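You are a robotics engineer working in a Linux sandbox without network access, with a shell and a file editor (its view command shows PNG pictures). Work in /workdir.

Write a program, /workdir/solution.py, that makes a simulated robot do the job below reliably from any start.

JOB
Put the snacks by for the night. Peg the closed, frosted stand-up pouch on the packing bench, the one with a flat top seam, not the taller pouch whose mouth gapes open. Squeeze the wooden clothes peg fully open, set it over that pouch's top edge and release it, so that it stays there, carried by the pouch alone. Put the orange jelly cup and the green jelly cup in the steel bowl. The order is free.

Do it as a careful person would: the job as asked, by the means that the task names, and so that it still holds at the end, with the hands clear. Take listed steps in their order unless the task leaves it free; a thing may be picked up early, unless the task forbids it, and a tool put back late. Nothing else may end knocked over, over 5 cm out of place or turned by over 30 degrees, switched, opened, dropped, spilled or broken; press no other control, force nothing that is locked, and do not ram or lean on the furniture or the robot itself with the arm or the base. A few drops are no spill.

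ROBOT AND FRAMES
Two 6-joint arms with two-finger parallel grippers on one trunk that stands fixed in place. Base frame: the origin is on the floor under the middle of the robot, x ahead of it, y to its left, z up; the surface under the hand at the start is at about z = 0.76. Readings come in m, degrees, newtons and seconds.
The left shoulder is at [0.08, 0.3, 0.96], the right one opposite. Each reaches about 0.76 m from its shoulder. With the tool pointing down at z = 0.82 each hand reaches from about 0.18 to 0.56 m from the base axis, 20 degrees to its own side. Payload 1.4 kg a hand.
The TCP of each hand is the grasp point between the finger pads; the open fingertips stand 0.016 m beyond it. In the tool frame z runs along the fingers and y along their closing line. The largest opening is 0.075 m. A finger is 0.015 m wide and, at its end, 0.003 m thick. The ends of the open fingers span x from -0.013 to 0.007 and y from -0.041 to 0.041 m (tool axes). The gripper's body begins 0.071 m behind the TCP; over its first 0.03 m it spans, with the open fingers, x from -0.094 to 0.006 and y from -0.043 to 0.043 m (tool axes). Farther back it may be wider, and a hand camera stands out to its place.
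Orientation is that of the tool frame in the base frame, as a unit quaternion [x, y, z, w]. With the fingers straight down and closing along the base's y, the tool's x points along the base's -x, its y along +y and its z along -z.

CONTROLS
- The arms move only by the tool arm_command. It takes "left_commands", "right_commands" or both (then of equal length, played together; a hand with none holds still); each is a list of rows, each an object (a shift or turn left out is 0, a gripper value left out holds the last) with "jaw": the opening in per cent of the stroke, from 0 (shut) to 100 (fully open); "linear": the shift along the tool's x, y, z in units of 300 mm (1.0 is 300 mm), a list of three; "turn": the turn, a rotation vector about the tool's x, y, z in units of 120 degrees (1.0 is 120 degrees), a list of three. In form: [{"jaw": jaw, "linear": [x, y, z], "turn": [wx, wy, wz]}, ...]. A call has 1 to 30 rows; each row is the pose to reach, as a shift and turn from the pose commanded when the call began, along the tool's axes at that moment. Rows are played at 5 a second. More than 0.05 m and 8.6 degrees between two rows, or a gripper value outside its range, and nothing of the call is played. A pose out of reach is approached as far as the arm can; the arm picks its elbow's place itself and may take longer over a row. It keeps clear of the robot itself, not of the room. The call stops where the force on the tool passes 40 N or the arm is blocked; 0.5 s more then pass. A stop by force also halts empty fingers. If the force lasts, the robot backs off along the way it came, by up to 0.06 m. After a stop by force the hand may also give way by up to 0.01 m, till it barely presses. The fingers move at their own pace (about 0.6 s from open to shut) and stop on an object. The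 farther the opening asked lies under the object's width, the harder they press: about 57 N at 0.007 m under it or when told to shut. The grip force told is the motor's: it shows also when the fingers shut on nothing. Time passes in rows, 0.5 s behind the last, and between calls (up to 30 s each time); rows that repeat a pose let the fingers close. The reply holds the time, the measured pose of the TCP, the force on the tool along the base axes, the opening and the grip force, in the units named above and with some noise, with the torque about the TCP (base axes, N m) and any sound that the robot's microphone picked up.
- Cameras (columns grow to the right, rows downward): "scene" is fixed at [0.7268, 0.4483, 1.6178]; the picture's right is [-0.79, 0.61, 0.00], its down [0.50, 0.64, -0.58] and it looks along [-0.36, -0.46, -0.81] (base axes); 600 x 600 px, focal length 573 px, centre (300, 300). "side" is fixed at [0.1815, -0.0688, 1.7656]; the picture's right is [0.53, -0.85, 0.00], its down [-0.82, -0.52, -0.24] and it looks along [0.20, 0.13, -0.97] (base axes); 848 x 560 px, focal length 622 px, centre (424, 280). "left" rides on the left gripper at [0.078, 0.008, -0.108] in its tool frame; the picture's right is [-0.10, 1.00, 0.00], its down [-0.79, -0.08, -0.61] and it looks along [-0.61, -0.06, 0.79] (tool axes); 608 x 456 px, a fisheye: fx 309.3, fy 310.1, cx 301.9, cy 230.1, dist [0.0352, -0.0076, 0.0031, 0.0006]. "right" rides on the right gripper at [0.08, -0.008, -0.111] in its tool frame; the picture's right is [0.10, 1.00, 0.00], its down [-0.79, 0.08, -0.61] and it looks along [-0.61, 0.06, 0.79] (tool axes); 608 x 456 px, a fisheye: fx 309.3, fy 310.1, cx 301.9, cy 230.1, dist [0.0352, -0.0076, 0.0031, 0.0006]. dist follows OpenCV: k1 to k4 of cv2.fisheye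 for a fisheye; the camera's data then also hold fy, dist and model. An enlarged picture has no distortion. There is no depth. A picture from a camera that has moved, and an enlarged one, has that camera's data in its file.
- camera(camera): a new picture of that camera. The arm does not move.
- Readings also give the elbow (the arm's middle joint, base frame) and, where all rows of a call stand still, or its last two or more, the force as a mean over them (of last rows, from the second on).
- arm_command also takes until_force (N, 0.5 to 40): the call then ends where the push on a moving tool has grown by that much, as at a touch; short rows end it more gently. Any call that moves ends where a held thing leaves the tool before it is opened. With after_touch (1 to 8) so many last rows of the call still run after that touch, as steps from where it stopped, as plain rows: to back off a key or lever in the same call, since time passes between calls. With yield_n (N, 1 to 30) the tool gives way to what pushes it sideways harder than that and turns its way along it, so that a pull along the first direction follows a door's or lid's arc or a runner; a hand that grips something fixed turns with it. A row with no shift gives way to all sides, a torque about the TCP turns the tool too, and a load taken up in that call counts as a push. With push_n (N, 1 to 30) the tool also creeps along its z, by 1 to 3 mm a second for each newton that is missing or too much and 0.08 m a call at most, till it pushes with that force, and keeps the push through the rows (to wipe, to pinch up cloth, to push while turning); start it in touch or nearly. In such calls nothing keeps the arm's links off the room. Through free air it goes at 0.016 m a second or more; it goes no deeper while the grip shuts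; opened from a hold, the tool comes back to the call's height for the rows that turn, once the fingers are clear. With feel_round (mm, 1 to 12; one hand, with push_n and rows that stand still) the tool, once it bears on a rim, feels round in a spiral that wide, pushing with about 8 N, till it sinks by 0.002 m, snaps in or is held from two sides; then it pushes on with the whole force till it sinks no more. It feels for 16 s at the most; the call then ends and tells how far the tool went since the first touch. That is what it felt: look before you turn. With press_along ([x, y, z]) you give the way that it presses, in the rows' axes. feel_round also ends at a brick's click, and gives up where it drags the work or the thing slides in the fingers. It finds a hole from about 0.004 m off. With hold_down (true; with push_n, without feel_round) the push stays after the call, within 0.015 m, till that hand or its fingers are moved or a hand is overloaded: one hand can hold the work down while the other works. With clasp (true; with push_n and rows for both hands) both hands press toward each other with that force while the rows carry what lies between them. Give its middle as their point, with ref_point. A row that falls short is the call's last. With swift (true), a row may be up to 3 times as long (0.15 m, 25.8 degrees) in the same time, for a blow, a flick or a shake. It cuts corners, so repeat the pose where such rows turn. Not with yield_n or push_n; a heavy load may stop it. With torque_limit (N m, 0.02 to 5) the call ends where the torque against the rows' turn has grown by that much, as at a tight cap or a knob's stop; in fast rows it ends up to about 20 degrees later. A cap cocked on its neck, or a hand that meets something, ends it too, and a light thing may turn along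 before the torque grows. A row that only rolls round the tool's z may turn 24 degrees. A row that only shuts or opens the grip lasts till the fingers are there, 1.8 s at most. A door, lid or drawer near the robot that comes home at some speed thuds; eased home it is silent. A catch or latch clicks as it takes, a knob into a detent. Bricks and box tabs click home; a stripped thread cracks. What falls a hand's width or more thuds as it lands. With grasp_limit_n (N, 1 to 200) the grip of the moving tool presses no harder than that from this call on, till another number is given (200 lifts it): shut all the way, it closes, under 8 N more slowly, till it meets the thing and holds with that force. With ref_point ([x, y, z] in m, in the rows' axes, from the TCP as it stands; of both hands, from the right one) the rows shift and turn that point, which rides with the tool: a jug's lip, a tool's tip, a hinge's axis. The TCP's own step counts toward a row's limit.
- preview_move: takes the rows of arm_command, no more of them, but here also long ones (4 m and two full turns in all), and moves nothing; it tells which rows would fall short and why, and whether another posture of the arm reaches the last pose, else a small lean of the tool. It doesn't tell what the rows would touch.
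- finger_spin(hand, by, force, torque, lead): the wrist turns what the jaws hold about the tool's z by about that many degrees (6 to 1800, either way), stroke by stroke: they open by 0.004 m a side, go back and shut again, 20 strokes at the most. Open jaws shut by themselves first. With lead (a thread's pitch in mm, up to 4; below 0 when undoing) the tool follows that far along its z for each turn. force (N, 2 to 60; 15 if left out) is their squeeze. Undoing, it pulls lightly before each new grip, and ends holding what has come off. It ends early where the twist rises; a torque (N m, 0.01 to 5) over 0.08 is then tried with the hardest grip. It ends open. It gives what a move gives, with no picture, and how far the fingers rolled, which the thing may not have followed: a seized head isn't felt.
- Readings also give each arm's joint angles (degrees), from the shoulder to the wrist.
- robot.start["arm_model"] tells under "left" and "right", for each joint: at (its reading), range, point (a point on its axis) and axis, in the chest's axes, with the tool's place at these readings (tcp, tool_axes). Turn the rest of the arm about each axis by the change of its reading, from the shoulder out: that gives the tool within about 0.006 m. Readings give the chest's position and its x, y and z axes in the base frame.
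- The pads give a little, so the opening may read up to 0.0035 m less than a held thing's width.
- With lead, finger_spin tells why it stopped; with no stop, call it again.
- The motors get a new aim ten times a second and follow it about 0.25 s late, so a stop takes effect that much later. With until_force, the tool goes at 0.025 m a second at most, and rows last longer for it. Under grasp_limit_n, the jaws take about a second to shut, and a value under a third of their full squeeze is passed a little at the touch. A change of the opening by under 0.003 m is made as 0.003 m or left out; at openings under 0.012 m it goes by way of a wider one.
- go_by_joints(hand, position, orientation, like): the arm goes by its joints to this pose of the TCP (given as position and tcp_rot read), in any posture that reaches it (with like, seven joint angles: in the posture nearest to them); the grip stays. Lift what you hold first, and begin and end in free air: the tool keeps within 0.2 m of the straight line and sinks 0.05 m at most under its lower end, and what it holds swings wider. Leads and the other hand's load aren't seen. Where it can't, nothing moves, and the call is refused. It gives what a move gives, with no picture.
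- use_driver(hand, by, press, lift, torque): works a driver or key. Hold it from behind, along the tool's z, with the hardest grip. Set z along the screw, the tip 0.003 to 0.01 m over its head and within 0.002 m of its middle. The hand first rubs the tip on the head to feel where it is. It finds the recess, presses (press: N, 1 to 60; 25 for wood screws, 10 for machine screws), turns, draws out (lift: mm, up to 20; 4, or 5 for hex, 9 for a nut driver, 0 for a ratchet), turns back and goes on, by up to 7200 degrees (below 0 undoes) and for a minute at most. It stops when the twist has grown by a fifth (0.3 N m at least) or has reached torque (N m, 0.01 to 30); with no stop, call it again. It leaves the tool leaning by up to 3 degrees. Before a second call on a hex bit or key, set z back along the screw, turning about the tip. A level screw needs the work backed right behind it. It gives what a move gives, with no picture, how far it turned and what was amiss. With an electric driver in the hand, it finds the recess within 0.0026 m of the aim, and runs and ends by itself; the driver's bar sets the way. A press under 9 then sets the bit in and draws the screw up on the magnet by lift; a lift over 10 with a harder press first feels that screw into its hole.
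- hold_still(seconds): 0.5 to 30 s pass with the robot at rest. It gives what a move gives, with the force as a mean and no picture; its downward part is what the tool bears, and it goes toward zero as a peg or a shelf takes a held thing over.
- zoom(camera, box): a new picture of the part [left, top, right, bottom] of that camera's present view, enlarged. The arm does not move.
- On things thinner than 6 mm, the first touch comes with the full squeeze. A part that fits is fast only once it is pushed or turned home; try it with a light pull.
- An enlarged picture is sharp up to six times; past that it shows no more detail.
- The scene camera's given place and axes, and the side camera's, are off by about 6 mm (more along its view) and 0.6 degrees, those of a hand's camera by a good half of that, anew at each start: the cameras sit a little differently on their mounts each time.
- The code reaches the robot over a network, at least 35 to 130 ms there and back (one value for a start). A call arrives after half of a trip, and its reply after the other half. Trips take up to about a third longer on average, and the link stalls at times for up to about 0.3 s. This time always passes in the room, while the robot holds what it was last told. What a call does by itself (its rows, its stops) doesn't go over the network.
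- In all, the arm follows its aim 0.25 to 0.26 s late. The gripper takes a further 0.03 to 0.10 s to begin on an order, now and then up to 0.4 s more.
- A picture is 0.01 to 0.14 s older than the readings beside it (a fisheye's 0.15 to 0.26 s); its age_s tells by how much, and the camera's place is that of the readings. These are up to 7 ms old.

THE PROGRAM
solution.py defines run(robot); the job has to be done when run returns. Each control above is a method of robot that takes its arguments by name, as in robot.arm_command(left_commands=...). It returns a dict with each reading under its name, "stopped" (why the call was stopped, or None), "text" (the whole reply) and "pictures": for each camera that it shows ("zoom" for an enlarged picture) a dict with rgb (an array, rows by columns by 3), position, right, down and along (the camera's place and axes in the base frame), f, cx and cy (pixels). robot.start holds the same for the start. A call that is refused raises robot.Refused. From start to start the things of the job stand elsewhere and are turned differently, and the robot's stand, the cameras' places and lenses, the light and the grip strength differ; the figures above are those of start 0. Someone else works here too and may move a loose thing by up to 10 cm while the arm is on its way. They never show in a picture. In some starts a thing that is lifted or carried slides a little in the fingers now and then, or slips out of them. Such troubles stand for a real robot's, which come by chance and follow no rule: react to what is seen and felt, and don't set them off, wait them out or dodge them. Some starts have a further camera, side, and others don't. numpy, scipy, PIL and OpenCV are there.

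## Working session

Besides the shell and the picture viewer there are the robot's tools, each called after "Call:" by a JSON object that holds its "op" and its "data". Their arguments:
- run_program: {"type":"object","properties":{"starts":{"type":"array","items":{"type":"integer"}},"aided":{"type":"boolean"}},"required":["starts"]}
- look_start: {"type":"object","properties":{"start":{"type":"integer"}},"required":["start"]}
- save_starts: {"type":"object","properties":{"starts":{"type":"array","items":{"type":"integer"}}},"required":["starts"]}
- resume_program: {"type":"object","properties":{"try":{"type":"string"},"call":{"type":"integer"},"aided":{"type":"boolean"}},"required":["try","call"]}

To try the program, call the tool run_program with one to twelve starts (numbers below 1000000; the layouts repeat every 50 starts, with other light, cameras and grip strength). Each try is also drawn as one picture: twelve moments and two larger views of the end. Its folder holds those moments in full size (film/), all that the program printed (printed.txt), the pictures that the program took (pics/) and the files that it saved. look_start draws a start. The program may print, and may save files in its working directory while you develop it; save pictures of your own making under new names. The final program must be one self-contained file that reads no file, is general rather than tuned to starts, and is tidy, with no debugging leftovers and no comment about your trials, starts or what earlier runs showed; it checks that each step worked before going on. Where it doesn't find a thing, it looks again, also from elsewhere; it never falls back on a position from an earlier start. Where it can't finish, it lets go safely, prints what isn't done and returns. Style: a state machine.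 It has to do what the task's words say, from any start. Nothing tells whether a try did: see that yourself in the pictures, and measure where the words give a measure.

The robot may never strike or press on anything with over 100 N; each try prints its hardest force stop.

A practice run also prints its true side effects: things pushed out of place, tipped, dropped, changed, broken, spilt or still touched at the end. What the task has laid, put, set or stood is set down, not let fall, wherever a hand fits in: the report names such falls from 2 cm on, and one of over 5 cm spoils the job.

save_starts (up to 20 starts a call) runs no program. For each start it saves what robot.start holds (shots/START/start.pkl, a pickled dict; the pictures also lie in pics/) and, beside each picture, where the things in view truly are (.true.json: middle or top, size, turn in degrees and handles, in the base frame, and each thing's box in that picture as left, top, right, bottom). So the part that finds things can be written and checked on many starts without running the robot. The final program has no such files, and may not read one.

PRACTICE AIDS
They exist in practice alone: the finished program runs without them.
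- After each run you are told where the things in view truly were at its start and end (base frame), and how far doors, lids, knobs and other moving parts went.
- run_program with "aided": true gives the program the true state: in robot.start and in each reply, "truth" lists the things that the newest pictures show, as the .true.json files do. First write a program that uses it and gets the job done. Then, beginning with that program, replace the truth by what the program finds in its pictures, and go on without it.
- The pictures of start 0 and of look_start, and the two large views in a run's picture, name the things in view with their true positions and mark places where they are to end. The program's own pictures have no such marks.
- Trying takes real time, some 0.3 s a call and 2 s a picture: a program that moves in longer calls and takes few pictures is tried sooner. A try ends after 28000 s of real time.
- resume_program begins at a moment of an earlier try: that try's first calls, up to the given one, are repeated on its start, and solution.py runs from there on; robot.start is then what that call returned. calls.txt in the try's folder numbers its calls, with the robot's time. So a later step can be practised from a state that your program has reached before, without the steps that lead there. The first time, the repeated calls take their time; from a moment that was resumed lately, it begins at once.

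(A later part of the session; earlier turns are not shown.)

```bash
cd /workdir && cat src/c_arm.py src/d_plan.py
```

```text
# ------------------------------------------------------------------ the arms

class Setback(Exception):
    """A step did not work; the job goes on from a safe state."""


class BadGrip(Setback):
    """What the hand holds has to be set down and taken anew."""


UPPER_ARM, FOREARM, WRIST, CRANK, HAND = 0.264, (0.245, 0.06), 0.074, 0.044, 0.1663
LIMITS = np.array([[-148, 173], [-88, 118], [2, 175], [-88, 88], [2, 178], [-118, 118]])
PLAY = np.array([0.17, 0.52, 0.24, 0.24, 0.2, 0.3])  # how far each joint stops short of its aim
HOME = np.array([-5.0, 3, 82, 78, 90, 0])
STROKE = 0.075
CAMERA = np.array([0.08, 0, -0.11])
FINGERS_DOWN = turn(Y, 180)

# Balls that cover the hand: x, y, z in the tool frame and radius. A finger's y counts from its pad.
FINGER_BALLS = 0.001 * np.array([
    (4, 2, 14, 2), (-4, 2, 14, 2), (3, 3, 4, 3.5), (-13, 3, 4, 3.5), (2, 5, -8, 5), (-23, 5, -8, 5),
    (-1, 8, -25, 8), (-22, 8, -25, 9), (-45, 8, -28, 8), (-5, 12, -45, 12), (-33, 12, -45, 13),
    (-60, 10, -42, 11), (-85, 10, -48, 10)])
BODY_BALLS = 0.001 * np.array(
    [(x, y, -68, 25) for x in (-76, -44, -12) for y in (-38, 0, 38)]
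    + [(-44, 0, z, 38) for z in (-110, -150, -190, -230)]
    + [(-85, 0, -100, 25), (25, 0, -126, 16), (55, 0, -122, 16), (87, 0, -119, 28)])


class Arm:
    """Kinematics, body model and motion of one arm."""

    def __init__(self, link, name):
        self.link, self.name, self.side = link, name, 1 if name == 'left' else -1
        self.command, self.lead = self.tool, np.zeros(6)  # lead: how far the aim is into each joint's play
        self.held = None

    @property
    def tool(self):
        readings = self.link.readings
        rotation = Rotation.from_quat(readings[f'{self.name}_tcp_rot']).as_matrix()
        return pose(readings[f'{self.name}_position'], rotation)

    @property
    def joints(self):
        return self.solve(self.tool)[0]

    @property
    def width(self):
        return self.link.readings[f'{self.name}_width']

    def frames(self, joints):
        """The frames of shoulder, elbow, wrist, knuckle and tool."""
        q, side = np.moveaxis(joints, -1, 0), self.side
        shoulder = shift(0.06, 0.3 * side, 0.96) @ turn(Z, -side * q[0]) @ shift(0.02)
        elbow = shoulder @ turn(Y, q[1]) @ shift(z=UPPER_ARM)
        wrist = elbow @ turn(Y, q[2] - 90) @ shift(FOREARM[0], 0, FOREARM[1])
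        knuckle = wrist @ turn(Y, q[3]) @ shift(WRIST)
        tool = knuckle @ turn(Z, side * (q[4] - 90)) @ turn(X, -side * q[5]) @ turn(Y, 90) @ shift(CRANK, 0, HAND)
        return shoulder, elbow, wrist, knuckle, tool

    def solve(self, tool):
        """Joint angles for tool poses, and the slack left: degrees to a limit or millimetres of reach."""
        knuckle = at(tool @ shift(-CRANK, 0, -HAND)) - [0.06, 0.3 * self.side, 0.96]
        yaw = np.degrees(np.arctan2(knuckle[..., Y], knuckle[..., X]))
        local = turn(Z, -yaw) @ tool
        pitch = np.arctan2(-local[..., Z, Z], local[..., X, Z])
        out = norm(knuckle[..., :2], axis=-1) - 0.02 - WRIST * np.cos(pitch)
        up = knuckle[..., Z] + WRIST * np.sin(pitch)
        span, fore = np.hypot(out, up), np.hypot(*FOREARM)
        bend = np.arccos(np.clip((span ** 2 - UPPER_ARM ** 2 - fore ** 2) / (2 * UPPER_ARM * fore), -1, 1))
        lift = np.degrees(np.arctan2(out, up) - np.arctan2(fore * np.sin(bend), UPPER_ARM + fore * np.cos(bend)))
        elbow = np.degrees(bend + np.arctan2(FOREARM[1], FOREARM[0]))
        swing = np.degrees(np.arcsin(np.clip(local[..., Y, Z], -1, 1)))
        rest = turn(Z, -swing) @ turn(Y, -np.degrees(pitch)) @ local @ turn(Y, -90)
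        roll = np.degrees(np.arctan2(rest[..., Z, Y], rest[..., Y, Y]))
        joints = np.stack([-self.side * yaw, lift, elbow, np.degrees(pitch) + 90 - lift - elbow,
                           90 + self.side * swing, -self.side * roll], -1)
        room = np.minimum(joints - LIMITS[:, 0], LIMITS[:, 1] - joints).min(-1)
        return joints, np.minimum(room, 1000 * (UPPER_ARM + fore - span))

    def balls(self, joints, width, load=None):
        """Middles and radii of balls that cover the hand and its load, then nine for the limbs."""
        shoulder, elbow, wrist, knuckle, tool = self.frames(joints)
        finger = FINGER_BALLS + [0, width / 2, 0, 0]
        hand = np.r_[np.stack([finger, finger * [1, -1, 1, 1]], 1).reshape(-1, 4), BODY_BALLS]
        if load is not None:
            hand = np.r_[hand, load.balls]
        limbs = [at(a) + (at(b) - at(a)) * share for a, b in ((shoulder, elbow), (elbow, wrist))
                 for share in (0.25, 0.5, 0.75, 1)] + [at(knuckle @ shift(z=0.065))]
        radii = np.r_[hand[:, 3] + 0.04 * norm(hand[:, :3], axis=1), np.full(len(limbs), 0.055)]
        return np.concatenate([carry(tool, hand[:, :3]), np.stack(limbs, -2)], -2), radii

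    def play(self, poses, jaw=None, **options):
        """Sends the poses as rows. Returns why the robot stopped, or None."""
        for begin in range(0, len(poses), 30):
            steps = [untwist(inverse(self.command) @ target) for target in poses[begin:begin + 30]]
            rows = [{'linear': list(step[:3] / 0.3), 'turn': list(step[3:] / 120)} for step in steps]
            if jaw is not None:
                rows[0]['jaw'] = jaw
            stopped = self.link.move(**{f'{self.name}_commands': rows}, **options)
            if stopped:
                self.command, self.lead = self.tool, np.zeros(6)
                return stopped
            aims = np.array([self.command, *poses[begin:begin + 30]])
            for change in np.diff(self.solve(aims)[0], axis=0):
                self.lead = np.clip(self.lead + change, -PLAY, PLAY)
            self.command = aims[-1]
        return None

    def follow(self, stations, pace=1.0, **options):
        """Goes through the joint positions, easing in and out. Returns why it stopped, or None."""
        path = through([self.solve(self.command)[0], *stations], 40)
        tools = self.frames(path)[-1]
        steps = np.array([untwist(step) for step in inverse(tools[:-1]) @ tools[1:]])
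        rows = np.maximum(norm(steps[:, :3], axis=1) / 0.03, norm(steps[:, 3:], axis=1) / 5.2) / pace
        clock = np.r_[0, np.cumsum(rows + 1e-9)]
        count = int(clock[-1]) + 1
        times = clock[-1] * (1 - np.cos(np.pi * np.r_[1:count + 1, count] / count)) / 2
        joints = np.stack([np.interp(times, clock, angle) for angle in path.T], -1)
        return self.play(self.frames(joints)[-1], **options)

    def advance(self, changes, pace=0.5, **options):
        """Turns the joints by a series of changes, aiming farther by the play of those that reverse."""
        aims, lead = [self.solve(self.command)[0]], self.lead
        for change in changes:
            slack = np.where(abs(change) > 0.005, np.sign(change) * PLAY - lead, 0)
            aims += [aims[-1] + slack, aims[-1] + slack + change]
            lead = lead + slack
        return self.follow(aims[1:], pace, **options)

    def line(self, goal, pace=0.5, **options):
        """Goes straight to a pose."""
        start = self.tool
        step = untwist(inverse(start) @ goal)
        count = int(norm(step[:3]) / 0.015) + 1
        path, slack = self.solve(np.array([start @ twist(step * k / count) for k in range(count + 1)]))
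        if slack[-1] < 0:
            raise Setback(f'the {self.name} arm cannot reach')
        return self.advance(np.diff(path, axis=0) * (np.ptp(path, axis=0) > 0.07), pace, **options)

    def creep(self, point, rise, across, shove):
        """Moves a point of the tool up and along a level direction; the wrist alone makes the latter."""
        here = self.joints
        change = self.solve(shift(z=rise) @ self.tool)[0] - here
        spots = at(self.frames(here + np.r_[np.zeros((1, 6)), 0.1 * np.eye(6)])[-1] @ point)
        effect = (spots[1:] - spots[0]) @ across / 0.1 * [0, 0, 0, 1, 1, 0]
        effect[abs(effect) < 0.45 * abs(effect).max()] = 0
        return self.advance([change + shove * effect / (effect @ effect)], 0.2)

    def place(self, goal, within=0.002, pace=0.5):
        """Goes straight to a pose and corrects until the readings agree."""
        for _ in range(5):
            error = untwist(inverse(self.tool) @ goal)
            if norm(error[:3]) < within and norm(error[3:]) < 1.5:
                return
            stopped = self.line(goal, pace)
            if stopped:
                raise Setback(f'the {self.name} arm stopped: {stopped}')

    def grip(self, width, force=200):
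        self.play([self.command] * 3, 100 * width / STROKE, grasp_limit_n=force)
        return self.width


def through(stations, count):
    """Evenly spaced joint positions along a chain of stations."""
    legs = [np.linspace(a, b, count, endpoint=False) for a, b in zip(stations, stations[1:])]
    return np.concatenate([*legs, stations[-1:]])


class Link:
    """The robot's latest readings, and its cameras with their corrections."""

    def __init__(self, robot):
        self.robot, self.readings = robot, robot.start
        self.arms = {name: Arm(self, name) for name in ('left', 'right')}
        pictures = robot.start['pictures']
        self.fixed = [name for name in ('side', 'scene') if name in pictures]
        self.gains = {name: white_balance(picture) for name, picture in pictures.items()}
        self.lenses = {name: Lens(picture) for name, picture in pictures.items()}
        self.mounts = {name: inverse(arm.tool) @ self.lenses[name].frame for name, arm in self.arms.items()}
        self.offsets = {name: np.zeros(3) for name in pictures}  # of a hand's camera: in the tool frame

    def move(self, **arguments):
        self.readings = self.robot.arm_command(**arguments)
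        return self.readings['stopped']

    def correct(self, camera, frame):
        axes = self.arms[camera].tool[:3, :3] if camera in self.arms else np.eye(3)
        return pose(axes @ self.offsets[camera]) @ frame

    def lens(self, camera):
        lens = Lens(self.lenses[camera].data)
        if camera in self.arms:
            lens.frame = self.arms[camera].tool @ self.mounts[camera]
        lens.frame = self.correct(camera, lens.frame)
        return lens

    def look(self, camera, point=None, radius=None):
        """A new picture: the whole view, or enlarged around a point."""
        if point is None:
            picture = self.robot.camera(camera=camera)['pictures'][camera]
        else:
            lens = self.lens(camera)
            half = np.clip(radius * lens.scale(point), 20, lens.size.min() / 2)
            middle = np.clip(lens.project(point), half, lens.size - half)
            box = [int(edge) for edge in (*(middle - half), *(middle + half))]
            picture = self.robot.zoom(camera=camera, box=box)['pictures']['zoom']
        view = View(picture, self.gains[camera])
        view.frame = self.correct(camera, view.frame)
        return view


# ------------------------------------------------------------------ planning

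BOXES = {  # boxes that cover each thing: frame and half size
    'peg': [(shift(), PEG_HALF)],
    'pouch': [(shift(z=SEAM_TOP - 0.08), (0.066, 0.003, 0.08)), (shift(z=SEAM_TOP - 0.098), (0.064, 0.024, 0.062))],
    'sealer': [(shift(), SEALER_HALF + 0.015), (SEALER_LEVER, (0.18, 0.04, 0.035))],
    **dict.fromkeys(CUPS, [(shift(z=0.011), (0.018, 0.018, 0.012))]),
}
SHELF = shift(0.02, 0, 0.8), (0.11, 0.4, 0.16)  # carries the arms
OPENING = {'peg': 0.028, **dict.fromkeys(CUPS, 0.052)}
OPENING_IN_BOWL = 0.044
BITE = 0.003  # how far the peg's mouth goes over the seam: only the very edge is stiff enough to carry it


def tail_grip(slant):
    """The peg's pose in a hand that pinches its tails, slanting toward the camera's side."""
    return shift(0.003, 0, 0.015) @ turn(Y, slant - 90) @ turn(X, -90) @ shift(0.013)


def leans_off(grip):
    """Whether a hand that holds the peg by its mouth half leaves room for another at its tails."""
    return grip[..., Z, X] < np.where(grip[..., X, X] < 0, 0.16, -0.26)


def box_distance(frame, half, points):
    beyond = abs(carry(inverse(frame), points)) - half
    return norm(np.maximum(beyond, 0), axis=-1) + np.minimum(beyond.max(-1), 0)


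def ball_distance(points, middles, radii):
    squares = (points ** 2).sum(-1)[..., None] - 2 * points @ middles.T + (middles ** 2).sum(-1)
    return (np.sqrt(np.maximum(squares, 0)) - radii).min(-1)


def distance_to(name, frame, points):
    if name != 'bowl':
        return np.min([box_distance(frame @ part, half, points) for part, half in BOXES[name]], 0)
    local = points - at(frame)
    out, up = norm(local[..., :2], axis=-1), local[..., Z]
    wall = abs(np.minimum(BOWL_SPHERE - np.hypot(out, up + 0.003), up + BOWL_DEPTH))
    return np.minimum(np.hypot(out - 0.097, up) - 0.003, np.where(up < 0, wall, 1))


class Held:
    """A thing in a hand, with its pose in the tool frame."""

    def __init__(self, name, grip, squeezed=False):
        self.name, self.grip, self.squeezed = name, grip, squeezed
        if name == 'peg':
            middles, radius = grid(np.linspace(-0.03, 0.03, 5), [0], [0]).T, 0.006
        else:
            middles, radius = np.r_[circle(0.015, 0.003, 8), [[0, 0, 0.017]]], 0.005
        self.balls = np.c_[carry(grip, middles), np.full(len(middles), radius)]


class Planner:
    """Knows where the things stand, and picks poses and routes that keep clear of them.

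    A merit is zero at best, and -inf where nothing is fit.
    """

    def __init__(self, arms):
        self.arms = arms
        self.places = {}
        self.map_frame, self.bare = shift(0.5, 0, BENCH), np.zeros((201, 201), np.uint8)

    def other(self, arm):
        return next(other for other in self.arms.values() if other is not arm)

    def map_bench(self, view):
        self.bare |= view.flatten(view.colour('bench'), self.map_frame, 0.5, 0.005) > 0.5

    def bare_around(self, points):
        """How far the bench is bare around points on it."""
        reach = cv2.distanceTransform(cv2.morphologyEx(self.bare, cv2.MORPH_CLOSE, disc(3)), cv2.DIST_L2, 5)
        cells = (points - at(self.map_frame))[..., 1::-1] / 0.005 + 100
        return 0.005 * map_coordinates(reach, np.moveaxis(cells, -1, 0), order=1)

    def in_bowl(self, name):
        return name in CUPS and {name, 'bowl'} <= set(self.places) and apart(self.places[name], self.places['bowl']) < 0.066

    def room(self, points, skip=()):
        """The distance from points to the nearest thing."""
        gaps = [distance_to(name, frame, points) for name, frame in self.places.items() if name not in skip]
        return np.min([np.ones(points.shape[:-1]), *gaps], 0)

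    def clearance(self, arm, joints, width, skip=()):
        """The arm's least gap to anything; skipping the bench spares only fingertips and load."""
        middles, radii = arm.balls(joints, width, None if 'load' in skip else arm.held)
        gaps = np.minimum(self.room(middles, skip),
                          middles[..., Z] - BENCH + 0.025 * ('bench' in skip) * (radii < 0.009))
        gaps[..., :-9] = np.minimum(gaps[..., :-9], box_distance(*SHELF, middles[..., :-9, :]))
        if 'arm' not in skip:
            other = self.other(arm)
            gaps = np.minimum(gaps, ball_distance(middles, *other.balls(other.joints, other.width, other.held)) - 0.015)
        return (gaps - radii).min(-1)

    def rate(self, arm, ways, width, skip=(), need=0.006, want=0.03):
        """The merits of ways (candidate, step, pose), by the arm's slack and clearance."""
        joints, slack = arm.solve(ways)
        slack, gap = slack.min(1), self.clearance(arm, joints, width, skip).min(1, initial=1)
        merit = 2 * np.minimum(gap / want - 1, 0) + 1.5 * np.minimum(slack / 18 - 1, 0)
        return np.where((gap > need) & (slack > 3), merit, -np.inf)

    def best(self, arm, ways, cost, options, *conditions):
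        """The best merit among ways that have a cost, and the option that belongs to it."""
        fit = np.flatnonzero(arm.solve(ways)[1].min(1, initial=99) > 3)
        fit, found = fit[np.argsort(cost[fit])], (-np.inf, None)
        for some in np.array_split(fit, len(fit) // 100 + 1):
            if not len(some) or -cost[some[0]] < found[0]:
                break
            merit = self.rate(arm, ways[some], *conditions) - cost[some]
            if merit.max() > found[0]:
                found = merit.max(), options[some[merit.argmax()]]
        return found

    def route(self, arm, goal):
        """The shortest of a few chains of joint positions to the goal that keeps clear."""
        start = arm.joints
        need = min(0.035, *self.clearance(arm, np.array([start, goal]), arm.width)) - 0.004
        lifts = np.array([(0, -a, -b, 0, 0, 0) for a, b in ((0, 0), (8, 0), (8, 8), (20, 0), (15, 15), (32, 10))])
        chains = [[start, start + a, *middle, goal + b, goal] for middle in ([], [HOME]) for a in lifts for b in lifts]
        chains.sort(key=lambda chain: norm(np.diff(chain, axis=0) * [1, 1, 1, 0.5, 0.5, 0.3], axis=1).sum())
        widest, best = 0.002, None
        for chain in chains:
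            path = through(chain, 15)
            gap = self.clearance(arm, path, arm.width).min()
            if gap > min(need, widest) and arm.solve(arm.frames(path)[-1])[1].min() > 0:
                widest, best = gap, chain[1:]
                if gap > need:
                    break
        if best is None:
            raise Setback(f'no clear way for the {arm.name} arm')
        return best

    def vantage(self, arm, point, cost, distances=(0.26, 0.32), skip=()):
        """A pose well clear of everything from which the hand's camera sees a point."""
        yaw, tilt, roll, aim, away = grid(range(-135, 136, 15), range(0, 61, 10), range(-90, 91, 30), (8, 20), distances)
        sights = pose(point) @ turn(Z, yaw) @ FINGERS_DOWN @ turn(Y, -tilt) @ turn(Z, roll)
        tools = sights @ shift(z=-away) @ turn(Y, aim) @ pose(-CAMERA)
        rays = carry(sights, grid([0], [0], -np.linspace(0.02, 0.25, 12)).T)
        cost = (cost(-sights[:, :3, Z]) + 3 * (self.room(rays, skip).min(1) < 0.025)
                + norm(arm.solve(tools)[0] - arm.joints, axis=1) / 200)
        return self.best(arm, tools[:, None], cost, tools, arm.width, (), 0.035, 0.07)

    def grasp(self, arm, name, place, passing=False):
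        """The tool's pose on a cup, or on the mouth half of the peg; for passing it on, leaning off its tails."""
        foot, rest = footprint(name, place)
        if name == 'peg':
            yaw, tilt, roll = grid((0, 180), range(-35, 36, 5), (-14, -7, 0, 7, 14))
            cost = abs(tilt) / 40 + yaw / 600 + abs(roll) / 10 + 9 * passing * np.where(yaw, tilt < 20, tilt > 5)
            foot, height = foot @ shift(0.02), 0.0015
        else:
            lying = abs(rest[Z, Z]) < 0.9
            yaw, tilt, roll = grid(range(0, 360, 180 if lying else 10), range(-20, 41, 10), [0])
            cost, height = abs(tilt - 20) / 60, 0.005
        axes = turn(Z, yaw) @ FINGERS_DOWN @ turn(X, roll) @ turn(Y, -tilt)
        corners = [(x, y, z) for x, z in ((0.006, 0), (-0.005, 0), (-0.024, -0.02)) for y in (-0.008, 0.008)]
        tips = shift(z=height - carry(axes, corners)[..., Z].min(1)) @ axes @ shift(z=-0.016)
        pads = carry(tips, [(-0.001, 0, 0.011)])[:, 0] * [1, 1, 0]
        tools = foot @ pose(-pads) @ tips
        ways = tools[:, None] @ shift(z=-np.array([0, 0.025, 0.05]))
        return self.best(arm, ways, cost + abs(arm.solve(tools)[0][:, 5]) / 300, tools, OPENING[name], (name, 'bench', 'arm'))

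    def into_bowl(self, arm, grip):
        """The tool's pose for letting go of a cup low inside the bowl, and the way out from there."""
        bowl = self.places['bowl']
        outward = at(bowl) - at(arm.frames(HOME)[0])
        facing = pose(at(bowl)) @ turn(Z, np.degrees(np.arctan2(outward[Y], outward[X])))
        out, aside, yaw, tilt, roll, spare = np.random.default_rng(0).uniform(
            (-0.075, -0.04, -30, 10, -115, 0), (0.015, 0.04, 30, 70, 115, 1), (30000, 6)).T
        cups = turn(Z, yaw) @ FINGERS_DOWN @ turn(Y, -tilt) @ turn(Z, roll) @ grip
        cups = shift(out, aside) @ pose(-carry(cups, [(0, 0, 0.008)])[:, 0]) @ cups
        points = carry(cups, np.concatenate([piece[::3] for piece in CUP]))
        wall = -0.003 - np.sqrt(np.maximum(BOWL_SPHERE ** 2 - (points[..., :2] ** 2).sum(-1), 0))
        height = (np.maximum(wall, -BOWL_DEPTH) - points[..., Z]).max(1) + 0.005 + 0.03 * spare ** 4
        cups = facing @ shift(z=height) @ cups
        ways = shift(z=np.array([0, 0.02, 0.05, 0.09])) @ (cups @ inverse(grip))[:, None] @ shift(z=-np.array([0, 0, 0.01, 0.025]))
        others = [self.places[name] for name in CUPS if self.in_bowl(name)]
        crowding = np.maximum(0.046 - apart(cups, others[0]), 0) / 0.007 if others else 0.5 - np.minimum(abs(aside) / 0.04, 0.5)
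        cost = (height + BOWL_DEPTH) / 0.015 + 2 * spare ** 4 + (1 - cups[:, Z, Z]) + crowding
        return self.best(arm, ways, cost, ways, OPENING_IN_BOWL, ('bench', 'load', 'arm', *CUPS), 0.0, 0.015)

    def onto_bench(self, arm, usefulness):
        """The tool's pose for setting its load on bare bench, where it is of the most use."""
        name, grip = arm.held.name, arm.held.grip
        x, y, yaw, tilt = np.random.default_rng(0).uniform((0.28, -0.3, -150, -35), (0.52, 0.3, 150, 40), (30000, 4)).T
        loads = turn(Z, yaw) @ FINGERS_DOWN @ turn(Y, -tilt) @ grip
        loads = pose(-at(loads)) @ loads
        shape = np.concatenate(peg_slats() if name == 'peg' else [piece[::3] for piece in CUP])
        height = -carry(loads, shape)[..., Z].min(1)
        loads = shift(x, y, BENCH + height) @ loads
        free = np.minimum(self.bare_around(at(loads)), self.room(at(loads)) - 0.01)
        cost = np.hypot(x - 0.38, y) / 0.3 + height / 0.004 - np.minimum(free, 0.08) / 0.03
        some = np.flatnonzero(free > 0.04)
        some = some[np.argsort(cost[some])[:1500]]
        ways = shift(z=np.array([0, 0.05])) @ (loads[some] @ inverse(grip))[:, None]
        merit = self.rate(arm, ways, OPENING[name], ('bench',)) - cost[some]
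        rated = [(merit[k] + max(usefulness(loads[some[k]]), -20), ways[k, 0]) for k in np.argsort(-merit)[:240:4]]
        return max(rated, key=first, default=(-np.inf, None))

    def onto_pouch(self, arm, grip):
        """The pose of the peg's mouth on the top edge, in the pouch's frame, with the rolls in the camera's view."""
        flip, along, tip, lean = grid((0, 180), (0.005, 0.015, 0.025, 0.035, 0.045), (-8, -4, 0, 4, 8), (-4, 0, 4))
        seats = turn(Z, flip) @ shift(-along, 0, SEAM_TOP) @ turn(Z, 90) @ turn(Y, 90 + tip) @ turn(Z, lean)
        tools = self.places['pouch'] @ seats @ inverse(grip @ MOUTH)
        ways = np.stack([shift(z=-BITE) @ tools, shift(z=0.02) @ tools, shift(z=0.03) @ tools @ shift(z=-0.02)], 1)
        ends = carry(inverse(shift(z=0.01) @ tools) @ self.places['pouch'], ROLL_ENDS) - CAMERA
        unseen = np.mean(ends[..., X] > 0.02 * ends[..., Z], -1)
        cost = along / 0.08 + abs(tip) / 10 + abs(lean) / 6 + 4 * unseen
        return self.best(arm, ways, cost, seats, 0.045, ('peg', 'arm', 'load'), 0.006, 0.02)

    def meeting(self, giver, taker, grip):
        """The poses of the giving tool and of the peg for passing it to the taker's grip on its tails."""
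        random = np.random.default_rng(0)
        pegs = pose(random.uniform((0.3, -0.2, 0.84), (0.48, 0.15, 1.02), (60000, 3)),
                    Rotation.random(60000, random_state=random).as_matrix())
        sides = turn(X, 180 * random.integers(2, size=len(pegs)))
        gives = (pegs @ sides @ inverse(giver.held.grip))[:, None] @ shift(z=-np.array([0, 0.05]))
        takes = (pegs @ inverse(grip))[:, None] @ shift(z=-np.array([0, 0.06]))
        sight = at(pegs) - at(takes[:, 0] @ pose(CAMERA))
        fit = (giver.solve(gives)[1].min(1) > 8) & (taker.solve(takes)[1].min(1) > 8) & (sight[:, Z] < -0.04)
        pegs, gives, takes, sight = pegs[fit], gives[fit], takes[fit], sight[fit]
        behind = at(pegs) + sight * ((BENCH - at(pegs)[:, Z]) / sight[:, Z])[:, None]
        backdrop = np.minimum(self.bare_around(behind), self.room(np.linspace(at(pegs), behind, 6, axis=1)).min(1))
        merit = (sum(self.rate(arm, ways, 0.03, ('arm',), 0.025, 0.05) for arm, ways in ((giver, gives), (taker, takes)))
                 + np.minimum(backdrop, 0.1) / 0.05 - (at(pegs)[:, Z] - BENCH) / 0.2
                 + np.minimum(self.bare_around(at(pegs)), 0.08) / 0.06)
        for k in np.argsort(-merit)[:np.isfinite(merit).sum()]:
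            balls = [arm.balls(arm.solve(ways[k, 0])[0], 0.02) for arm, ways in ((giver, gives), (taker, takes))]
            (middles, radii), (others, sizes) = [(m[r > 0.02], r[r > 0.02]) for m, r in balls]
            if (ball_distance(middles, others, sizes) - radii).min() > 0.018:
                return gives[k, 0], pegs[k]
        raise BadGrip('the hands cannot meet')
```

```bash
cd /workdir && cat src/e_job.py
```

```text
# ------------------------------------------------------------------ the job

TASKS = {'green': 'the green jelly cup in the bowl', 'orange': 'the orange jelly cup in the bowl',
         'peg': 'the peg on the closed pouch'}  # the peg comes last, so that nothing brushes it off
MOST_SETBACKS = 8  # for one task
GRIP_FORCE = {'peg': 200, **dict.fromkeys(CUPS, 18)}
GRIP_WIDTH = {'peg': (0.003, 0.0145), **dict.fromkeys(CUPS, (0.012, 0.042))}
SQUEEZE = 28  # newtons on the tails that keep the peg fully open
WIDTH_OPEN, WIDTH_EMPTY = 0.009, 0.0105  # the tails' width: under this fully open, over that shut on nothing
SEAM_MIDDLE = 0.001  # across the pouch, from the middle of its rolls
LOOKOUTS = ((0.4, 0.0), (0.4, 0.25), (0.4, -0.25), (0.58, 0.15), (0.58, -0.15))


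def need(found, trouble):
    """The option that a planner has found, if it is fit."""
    merit, option = found
    if not np.isfinite(merit):
        raise Setback(trouble)
    return option


class Job:
    """A state machine: each state is a method that returns the next state."""

    def __init__(self, robot):
        self.robot, self.link = robot, Link(robot)
        self.arms = self.link.arms
        self.plan = Planner(self.arms)
        self.places = self.plan.places
        self.todo, self.given_up = list(TASKS), []
        self.setbacks, self.trouble = collections.Counter(), None
        self.task = self.todo[0]
        self.arm = None  # the arm at work
        self.taker = self.slant = None  # the arm that will set the peg, and how it will hold it
        self.pouch = None  # the pouch's pose as that arm's camera sees it
        self.edge = 0.0  # the height of its top edge as felt, over the height as seen
        self.drift = 0.06  # how far the fixed cameras may still be off

    def run(self):
        state = self.prepare
        while state is not None:
            try:
                state = state()
            except (Setback, self.robot.Refused) as trouble:
                print(f'{state.__name__}: {trouble}')
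                self.trouble = trouble
                self.setbacks[self.task] += 1
                state = self.recover if self.setbacks[self.task] < MOST_SETBACKS + 3 else None
        undone = [TASKS[name] for name in self.given_up + self.todo]
        print('Not done: ' + '; '.join(undone) if undone else 'All done.')

    # ---------------------------------------------------------- states

    def prepare(self):
        """Corrects the cameras, notes the sealer and takes the arms out of the view."""
        views = {name: View(picture, self.link.gains[name]) for name, picture in self.robot.start['pictures'].items()}
        sealer = find_sealer(views.values())
        if sealer is not None:
            self.places['sealer'] = sealer
        for arm in self.arms.values():
            self.calibrate(arm)
            arm.follow([HOME])
        bowls = [self.locate('bowl', name, views[name]) for name in self.link.fixed]
        if len(bowls) == 2 and all(bowl is not None for bowl in bowls):
            self.link.offsets[self.link.fixed[1]][:2] = (at(bowls[0]) - at(bowls[1]))[:2]
        self.plan.map_bench(views[self.link.fixed[0]])
        return self.choose

    def choose(self):
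        """Looks over the bench and picks what to do next."""
        if not self.todo:
            return None
        self.task = self.todo[0]
        self.survey()
        for name in ('pouch', 'bowl', self.task):
            if name not in self.places and name not in self.loads():
                self.search(name)
        if self.plan.in_bowl(self.task):
            self.todo.remove(self.task)
            return self.choose
        return self.deliver if self.loads() else self.inspect

    def inspect(self):
        """Looks at the thing from a safe distance; at the peg from its side, to tell tails from mouth."""
        name, place = self.task, self.places[self.task]
        across = footprint(name, place)[0][:3, Y]

        def cost(toward_camera):
            return 8 * abs(abs(toward_camera @ across) - 0.72) if name == 'peg' else 1 - toward_camera[:, Z]

        if name == 'peg':
            self.choose_taker()
        options = []
        for arm in self.arms.values():
            merit, tool = self.plan.vantage(arm, at(place), cost, skip=(name,))
            options.append((merit + 2 * (arm is self.choose_grasp()[0]), (arm, tool)))
        self.arm, tool = need(max(options, key=first), f'no place to look at the {name} from')
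        self.travel(self.arm, tool)
        self.survey()
        place = self.locate(name, self.arm.name, self.link.look(self.arm.name), at(self.places[name]), 0.12)
        if place is None:
            del self.places[name]
            raise Setback(f'the {name} is not where it was')
        self.anchor(name, place)
        if name == 'peg':
            self.note(name, orient_peg(self.link.look(self.arm.name, at(place), 0.05), place))
        return self.take

    def take(self):
        """Goes down onto the thing under the eye of the hand's camera, grips it and lifts it."""
        name = self.task
        arm, tool = self.choose_grasp()
        if tool is None:
            raise Setback(f'no hand can get at the {name}')
        self.arm, grip = arm, inverse(tool) @ self.places[name]
        self.go_home(self.plan.other(arm))
        arm.grip(OPENING[name])
        self.travel(arm, tool @ shift(z=-0.05))
        for back in (0.02, 0.0, 0.0, 0.0):
            seen = self.track(arm, name)
            goal = pose(at(seen @ inverse(grip)), (self.places[name] @ inverse(grip))[:3, :3])
            if back:
                arm.place(goal @ shift(z=-back))
            elif norm(at(goal) - at(arm.tool)) < 0.0025:
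                break
            else:
                arm.line(goal, 0.3)
        grip = inverse(arm.tool) @ seen
        grip[Y, 3] = 0
        arm.grip(0, GRIP_FORCE[name])
        arm.held = Held(name, grip)
        del self.places[name]
        self.feel_load(arm)
        arm.line(shift(z=0.03) @ arm.tool @ shift(z=-0.015))
        self.feel_load(arm)
        return self.deliver

    def deliver(self):
        """Decides where the thing in the hand goes."""
        arm = self.arm
        if arm.held.squeezed:
            return self.hover
        if self.task == 'peg':
            return self.hand_over if arm is not self.taker and leans_off(arm.held.grip) else self.relay
        if arm is self.bowl_arm() or self.plan.into_bowl(arm, arm.held.grip)[0] > -2.5:
            return self.put_in_bowl
        return self.relay

    def relay(self):
        """Sets the thing down where the other hand gets at it."""
        self.set_down(self.arm)
        self.go_home(self.arm)
        return self.choose

    def put_in_bowl(self):
        """Lowers the cup into the bowl and lets go; the next look tells whether it is there."""
        arm = self.arm
        way = need(self.plan.into_bowl(arm, arm.held.grip), 'the bowl is out of reach')
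        self.travel(arm, way[-1])
        self.feel_load(arm)
        bowl, quality = fit_bowl(self.link.look(arm.name), self.places['bowl'], (0.012, 0.012, 0.008, 3, 3, 1))
        if quality < 0.4 or apart(bowl, self.places['bowl']) > 0.03:
            raise Setback('the bowl is not where it was')
        self.anchor('bowl', bowl)
        way = need(self.plan.into_bowl(arm, arm.held.grip), 'the bowl is out of reach')
        self.travel(arm, way[-1])
        for tool in way[-2:0:-1]:
            arm.place(tool, 0.004)
            self.feel_load(arm)
        arm.line(way[0], 0.3)
        self.release(arm, OPENING_IN_BOWL)
        for tool in way[1:]:
            arm.line(tool)
        self.go_home(arm)
        return self.choose

    def hand_over(self):
        """The other hand pinches the peg's tails, which opens it, and takes it over."""
        giver, taker, grip = self.arm, self.taker, tail_grip(self.slant)
        tool, peg = self.plan.meeting(giver, taker, grip)
        self.travel(giver, tool)
        peg = giver.tool @ inverse(tool) @ peg
        taker.grip(0.026)
        self.travel(taker, peg @ inverse(grip) @ shift(z=-0.06))
        for back, reach in ((0.035, 0.027), (0.012, 0.006), (0, 0.003), (0, 0), (0, 0), (0, 0)):
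            self.feel_load(giver)
            view = self.link.look(taker.name, at(peg), 0.06)
            if reach:
                peg, quality = fit_peg(view, match_peg(view, peg, reach), (0.004, 0.008, 0.004, 2, 4, 3))
            else:
                peg, quality = fit_peg(view, peg, (0.002, 0.001, 0.002, 0.5, 1, 1))
            if quality < 0.45:
                raise Setback('the peg is not to be seen in the hand')
            goal = peg @ inverse(grip)
            if not back and norm(at(goal) - at(taker.tool)) < 0.0017:
                break
            taker.place(goal @ shift(z=-back), 0.0015, 0.3)
        else:
            raise Setback('the hands do not come together')
        grip = inverse(taker.tool) @ peg
        if taker.grip(0) < GRIP_WIDTH['peg'][0]:
            raise Setback('the fingers have missed the tails')
        self.arm, taker.held = taker, Held('peg', grip, squeezed=True)
        self.release(giver, 0.03)
        taker.grip(0, SQUEEZE)
        giver.line(giver.tool @ shift(z=-0.05))
        self.see_load(taker)
        self.go_home(giver)
        return self.choose

    def hover(self):
        """Brings the open peg upright over the pouch's top edge."""
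        arm = self.arm
        merit, seat = self.plan.onto_pouch(arm, arm.held.grip)
        if not np.isfinite(merit):
            raise BadGrip('the top of the pouch is out of reach')
        tool = self.places['pouch'] @ seat @ inverse(arm.held.grip @ MOUTH)
        self.travel(arm, shift(z=0.03) @ tool @ shift(z=-0.02))
        self.pouch = self.places['pouch']
        for height, reach in ((0.022, 0.03), (0.014, 0.01), (0.014, 0.008)):
            self.see_load(arm)
            mouth = self.see_mouth(arm, reach)
            goal = self.pouch @ shift(0, SEAM_MIDDLE + 0.005, height) @ seat
            arm.place(goal @ inverse(self.pouch @ mouth) @ arm.tool, 0.002, 0.3)
        return self.feel_edge

    def feel_edge(self):
        """Lets one jaw land on the top edge, which tells its height better than the camera does."""
        self.edge = 0.002
        for aside in (0.005, -0.005):
            height, landed = self.lower(aside, -0.005)
            if landed and height < 0.0045:
                self.edge = height
                return self.straddle
        raise Setback("the pouch's top edge is not to be felt")

    def straddle(self):
        """Lowers the peg's mouth over the seam; where a jaw lands on the edge, tries beside it."""
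        for aside in 0.0015 * np.array([0, 1, -1, 2, -2]):
            height, landed = self.lower(aside, self.edge - BITE)
            if not landed:
                return self.let_go
        raise Setback('the peg does not go over the seam')

    def let_go(self):
        """Eases the squeeze until the peg's spring bears on the seam, then opens the fingers."""
        arm = self.arm
        arm.grip(0, 14)
        if arm.grip(0, 6) > WIDTH_EMPTY:
            arm.grip(0)
            arm.grip(0, SQUEEZE)
            raise Setback("the seam is not between the peg's jaws")
        self.places['peg'] = arm.tool @ arm.held.grip
        self.release(arm, 0.02)
        arm.grip(0.045)
        self.back_off(arm, (0.03, 0), (0.02, 0.03))
        return self.check_peg

    def check_peg(self):
        """Waits a little and looks whether the pouch carries the peg."""
        arm, peg = self.arm, self.places['peg']
        self.robot.hold_still(seconds=4)
        view = self.link.look(arm.name, at(peg), 0.07)
        seen, quality = fit_peg(view, match_peg(view, peg, 0.009, PEG_ON_SEAM), (0.002, 0.002, 0.002, 2, 3, 3), PEG_ON_SEAM)
        self.back_off(arm, (0.02, 0.04), (0, 0.04), (0.03, 0))
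        self.go_home(arm)
        if quality < 0.6:
            del self.places['peg']
            raise Setback('the peg has not stayed on the pouch')
        self.todo.remove('peg')
        return self.choose

    def recover(self):
        """Frees the arms after a setback; keeps a well held thing for another go."""
        count = self.setbacks[self.task]
        for arm in sorted(self.arms.values(), key=lambda arm: arm.held is not None):
            if arm.held is not None and not self.bears(arm):
                arm.held = None
            if arm.held is None and arm.width < 0.02:
                arm.grip(0.044)
            if self.plan.clearance(arm, arm.joints, arm.width) < 0.015:
                passing = arm.held is None and self.loads()
                self.back_off(arm, *([(0.06, 0)] if passing else []), (0.01, 0.04), (0, 0.03), (0.04, 0))
            if arm.held is not None and (isinstance(self.trouble, BadGrip) or count % 3 == 0 or count >= MOST_SETBACKS):
                self.set_down(arm)
            self.go_home(arm)
        if count >= MOST_SETBACKS:
            self.todo.remove(self.task)
            self.given_up.append(self.task)
        return self.choose

    # ---------------------------------------------------------- choosing

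    def bowl_arm(self):
        return min(self.arms.values(), key=lambda arm: apart(arm.frames(HOME)[0], self.places['bowl']))

    def choose_taker(self):
        """Picks the arm that will set the peg, and the peg's slant in its hand."""
        options = [(self.plan.onto_pouch(arm, tail_grip(slant))[0] - abs(slant - 38) / 80, (arm, slant))
                   for arm in self.arms.values() for slant in range(30, 76, 5)]
        self.taker, self.slant = need(max(options, key=first), 'the top of the pouch is out of reach')

    def direct_grasp(self, place):
        """The arm that can take the thing straight on to its goal, with its grasp's merit and pose."""
        arm = self.plan.other(self.taker) if self.task == 'peg' else self.bowl_arm()
        return arm, *self.plan.grasp(arm, self.task, place, passing=True)

    def choose_grasp(self):
        """The arm and the tool's pose for taking the thing, by way of a relay if that is much easier."""
        arm, merit, tool = self.direct_grasp(self.places[self.task])
        options = [(merit + 2, (arm, tool))]
        for arm in self.arms.values():
            merit, tool = self.plan.grasp(arm, self.task, self.places[self.task])
            options.append((merit, (arm, tool)))
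        return max(options, key=first)[1]

    # ---------------------------------------------------------- finding things

    def calibrate(self, arm):
        """Corrects the place of the hand's camera by where it shows the fingertips."""
        for _ in range(4):
            view = self.link.look(arm.name, at(arm.tool @ shift(0.006, 0, 0.016)), 0.058)
            tips = find_fingertips(view, arm.tool, arm.width)
            if tips is not None:
                true, rays = tips[0], tips[1] - at(view.frame)
                rays /= norm(rays, axis=1, keepdims=True)
                across = np.eye(3) - rays[:, :, None] * rays[:, None, :]
                camera = np.linalg.solve(across.sum(0), np.einsum('kij,kj->i', across, true))
                if norm(across[0] @ (true[0] - camera)) < 0.0008 and norm(camera - at(view.frame)) < 0.016:
                    self.link.offsets[arm.name] += (camera - at(view.frame)) @ arm.tool[:3, :3]
                    return
            arm.line(shift(-0.01, 0, 0.035) @ arm.tool)

    def locate(self, name, camera, view, around=(0.5, 0.0), half=0.42):
        """A thing's pose as one camera sees it, or None."""
        tilt, height = (3, 0.012) if camera in self.arms else (0.6, 0.002)
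        doubt = (0.01, 0.01, height, tilt, tilt, 5)
        if name in CUPS:
            inside = cup_in_bowl(view, name, self.places['bowl']) if 'bowl' in self.places else None
            if inside is not None:
                return inside
            fits = (fit_any_cup(self.link.look(camera, at(guess), 0.05), name, guess, doubt)
                    for guess in rough_cups(view, name, around, half)[:3])
        elif name == 'peg':
            fits = (fit_peg(self.link.look(camera, at(guess), 0.06), guess, doubt)
                    for guess in rough_pegs(view, around, half))
        elif name == 'bowl':
            fits = (fit_bowl(view, guess, doubt) for guess in rough_bowls(view, around, half))
        else:
            guesses = sorted(rough_pouches(view, around, half), key=lambda guess: norm(at(guess)[:2] - around[:2]))
            closes = ((self.link.look(camera, at(guess), 0.1), guess) for guess in guesses[:3])
            fits = (fit_pouch(close, match_pouch(close, guess, 0.045, range(0, 360, 3)), doubt)
                    for close, guess in closes)
        return next((place for place, quality in fits if quality > 0.6), None)

    def note(self, name, place):
        self.places[name] = settle(name, place)

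    def survey(self):
        """Looks anew, with the fixed cameras, for all that stands on the bench; what is hidden keeps its place."""
        wanted = [name for name in ('bowl', 'pouch', *TASKS) if name not in self.loads()]
        for camera in self.link.fixed:
            if wanted:
                view = self.link.look(camera)
                self.plan.map_bench(view)
            for name in list(wanted):
                place = self.locate(name, camera, view)
                if place is not None:
                    self.note(name, place)
                    wanted.remove(name)

    def search(self, name):
        """Looks for a thing with a hand's camera from several places, and with the fixed cameras again."""
        points = [np.r_[spot, BENCH] for spot in LOOKOUTS]
        if name in CUPS:
            points.insert(0, at(self.places['bowl']) - BOWL_DEPTH * UP)
        for point in points:
            options = [(*self.plan.vantage(arm, point, lambda toward: 3 - 3 * toward[:, Z], (0.36, 0.42), ('bowl',)), arm)
                       for arm in self.arms.values() if arm.held is None]
            merit, tool, arm = max(options, key=first)
            if np.isfinite(merit):
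                self.travel(arm, tool)
                self.survey()
                place = self.locate(name, arm.name, self.link.look(arm.name), point, 0.2)
                if place is not None:
                    self.note(name, place)
                self.go_home(arm)
            if name in self.places:
                return
        raise Setback(f'the {name} is not to be found')

    def anchor(self, name, place):
        """Takes a hand camera's word for where a thing is; a small difference applies to all known places."""
        move = (at(place) - at(self.places[name])) * [1, 1, 0]
        if norm(move) < self.drift:
            self.drift = 0.03
            for known in self.places:
                self.places[known] = pose(move) @ self.places[known]
            self.plan.map_frame = pose(move) @ self.plan.map_frame
            for camera in self.link.fixed:
                self.link.offsets[camera] += move
        self.note(name, place)

    def track(self, arm, name):
        """The pose of a cup or the peg, seen from close by."""
        known = self.places[name]
        foot, rest = footprint(name, known)
        view = self.link.look(arm.name, at(known), 0.06)
        doubt = (0.008, 0.008, 0.008, 3, 3, 4)
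        if name == 'peg':
            roughs, fit = rough_pegs(view, at(foot), 0.07), lambda guess: fit_peg(view, guess, doubt)
        else:
            roughs, fit = rough_cups(view, name, at(foot), 0.05), lambda guess: fit_cup(view, name, guess, doubt)
        guesses = [known, *(pose(at(level(rough, BENCH)), foot[:3, :3]) @ rest for rough in roughs[:1])]
        place, quality = max(map(fit, guesses), key=second)
        if quality < 0.5 or apart(place, known) > 0.03:
            raise Setback(f'the {name} is not where it was')
        self.anchor(name, place)
        return place

    def see_load(self, arm):
        """Measures anew how the squeezed peg sits between the fingers."""
        self.feel_load(arm)
        if arm.width > WIDTH_OPEN:
            raise BadGrip('the peg is not fully open')
        grip = arm.held.grip
        peg = arm.tool @ pose(at(grip) * [1, 0, 1], tail_grip(np.degrees(np.arctan2(grip[X, X], grip[Z, X])))[:3, :3])
        view = self.link.look(arm.name, at(peg), 0.055)
        peg, quality = fit_peg(view, peg, (0.004, 0.003, 0.0006, 0.5, 0.8, 5), PEG_OPEN)
        if quality < 0.5:
            raise BadGrip('the peg does not sit well in the hand')
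        arm.held = Held('peg', inverse(arm.tool) @ peg, squeezed=True)

    def see_mouth(self, arm, reach=0.0):
        """The pose of the held peg's mouth in the pouch's frame; with a reach, the pouch is sought anew."""
        peg = arm.tool @ arm.held.grip
        view = self.link.look(arm.name, (at(peg) + at(self.pouch)) / 2, 0.065 + reach)
        if reach:
            pouch, quality = fit_pouch(view, match_pouch(view, self.pouch, reach, range(-8, 9, 2)), (0.005, 0.005, 0.008, 3, 3, 3))
        else:
            pouch, quality = fit_pouch(view, match_pouch(view, self.pouch, 0.008, [0]), (0.005, 0.005, 0.003, 0.2, 0.5, 1))
        if quality < 0.35:
            raise Setback('the pouch is not where it was')
        seen = fit_peg(view, peg, (0.002, 0.001, 0.001, 0.5, 1, 2), PEG_OPEN)[0]
        if not reach and abs(at(seen @ MOUTH) - at(peg @ MOUTH))[Z] > 0.002:
            raise Setback('the peg has slid in the fingers')
        self.pouch = pouch
        self.anchor('pouch', pouch)
        return inverse(pouch) @ peg @ MOUTH

    # ---------------------------------------------------------- moving and holding

    def travel(self, arm, goal):
        joints = goal if goal.ndim == 1 else arm.solve(goal)[0]
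        stopped = arm.follow(self.plan.route(arm, joints), 1.0 if arm.held is None else 0.7)
        if stopped:
            raise Setback(f'the {arm.name} arm stopped: {stopped}')

    def go_home(self, arm):
        if norm(arm.joints - HOME) > 4:
            self.travel(arm, HOME)

    def back_off(self, arm, *moves):
        """Makes the first of these moves (back along the fingers, up) that is within reach."""
        for back, up in moves:
            goal = shift(z=up) @ arm.tool @ shift(z=-back)
            if arm.solve(goal)[1] > 1:
                arm.line(goal, 0.3)
                return

    def lower(self, aside, floor):
        """Steers the peg's mouth down to a height over the top edge, aside from the seam's middle.

        Returns the height reached, and whether a jaw has landed on the edge before that.
        """
        arm, rising, pushed, mark = self.arm, True, 0.0, np.inf
        for _ in range(36):
            across, height = at(self.see_mouth(arm))[1:] - (SEAM_MIDDLE + aside, SEAM_TOP)
            above = height - self.edge
            rising = rising and above < 0.002
            if height < mark - 0.0007:
                pushed, mark = 0.0, height
            if rising:
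                rise, across, mark = 0.004, 0.0, np.inf
            elif abs(height - floor) < 0.0007 or pushed > 0.0025:
                return height, pushed > 0.0025
            elif height < floor:
                rise, mark = 0.001, np.inf
            elif 0.0008 < above < 0.004 and abs(across) > 0.0007:
                rise = 0.0
            else:
                rise = -np.clip(0.4 * above, 0.001, 0.004)
                pushed -= max(rise, -0.0012)
            steering = above > 0.0008 and abs(across) > 0.0004
            stopped = arm.creep(arm.held.grip @ MOUTH, rise, self.pouch[:3, Y], -across * steering)
            if stopped:
                raise Setback(f'the {arm.name} arm stopped: {stopped}')
        raise Setback('the peg does not come to rest over the seam')

    def loads(self):
        return [arm.held.name for arm in self.arms.values() if arm.held is not None]

    def bears(self, arm):
        least, most = GRIP_WIDTH[arm.held.name]
        return least < arm.width < most

    def feel_load(self, arm):
        if not self.bears(arm):
            raise Setback(f'the {arm.held.name} is not in the {arm.name} hand')

    def release(self, arm, width):
        arm.grip(width)
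        arm.held = None

    def set_down(self, arm):
        name = arm.held.name
        found = self.plan.onto_bench(arm, lambda place: self.direct_grasp(place)[1])
        tool = need(found, f'no place to set the {name} down')
        self.travel(arm, shift(z=0.05) @ tool)
        arm.place(shift(z=0.015) @ tool)
        arm.line(shift(z=-0.003) @ tool, 0.2)
        self.note(name, arm.tool @ arm.held.grip)
        self.release(arm, OPENING[name])
        self.back_off(arm, (0.02, 0.03), (0, 0.04))


def run(robot):
    Job(robot).run()
```

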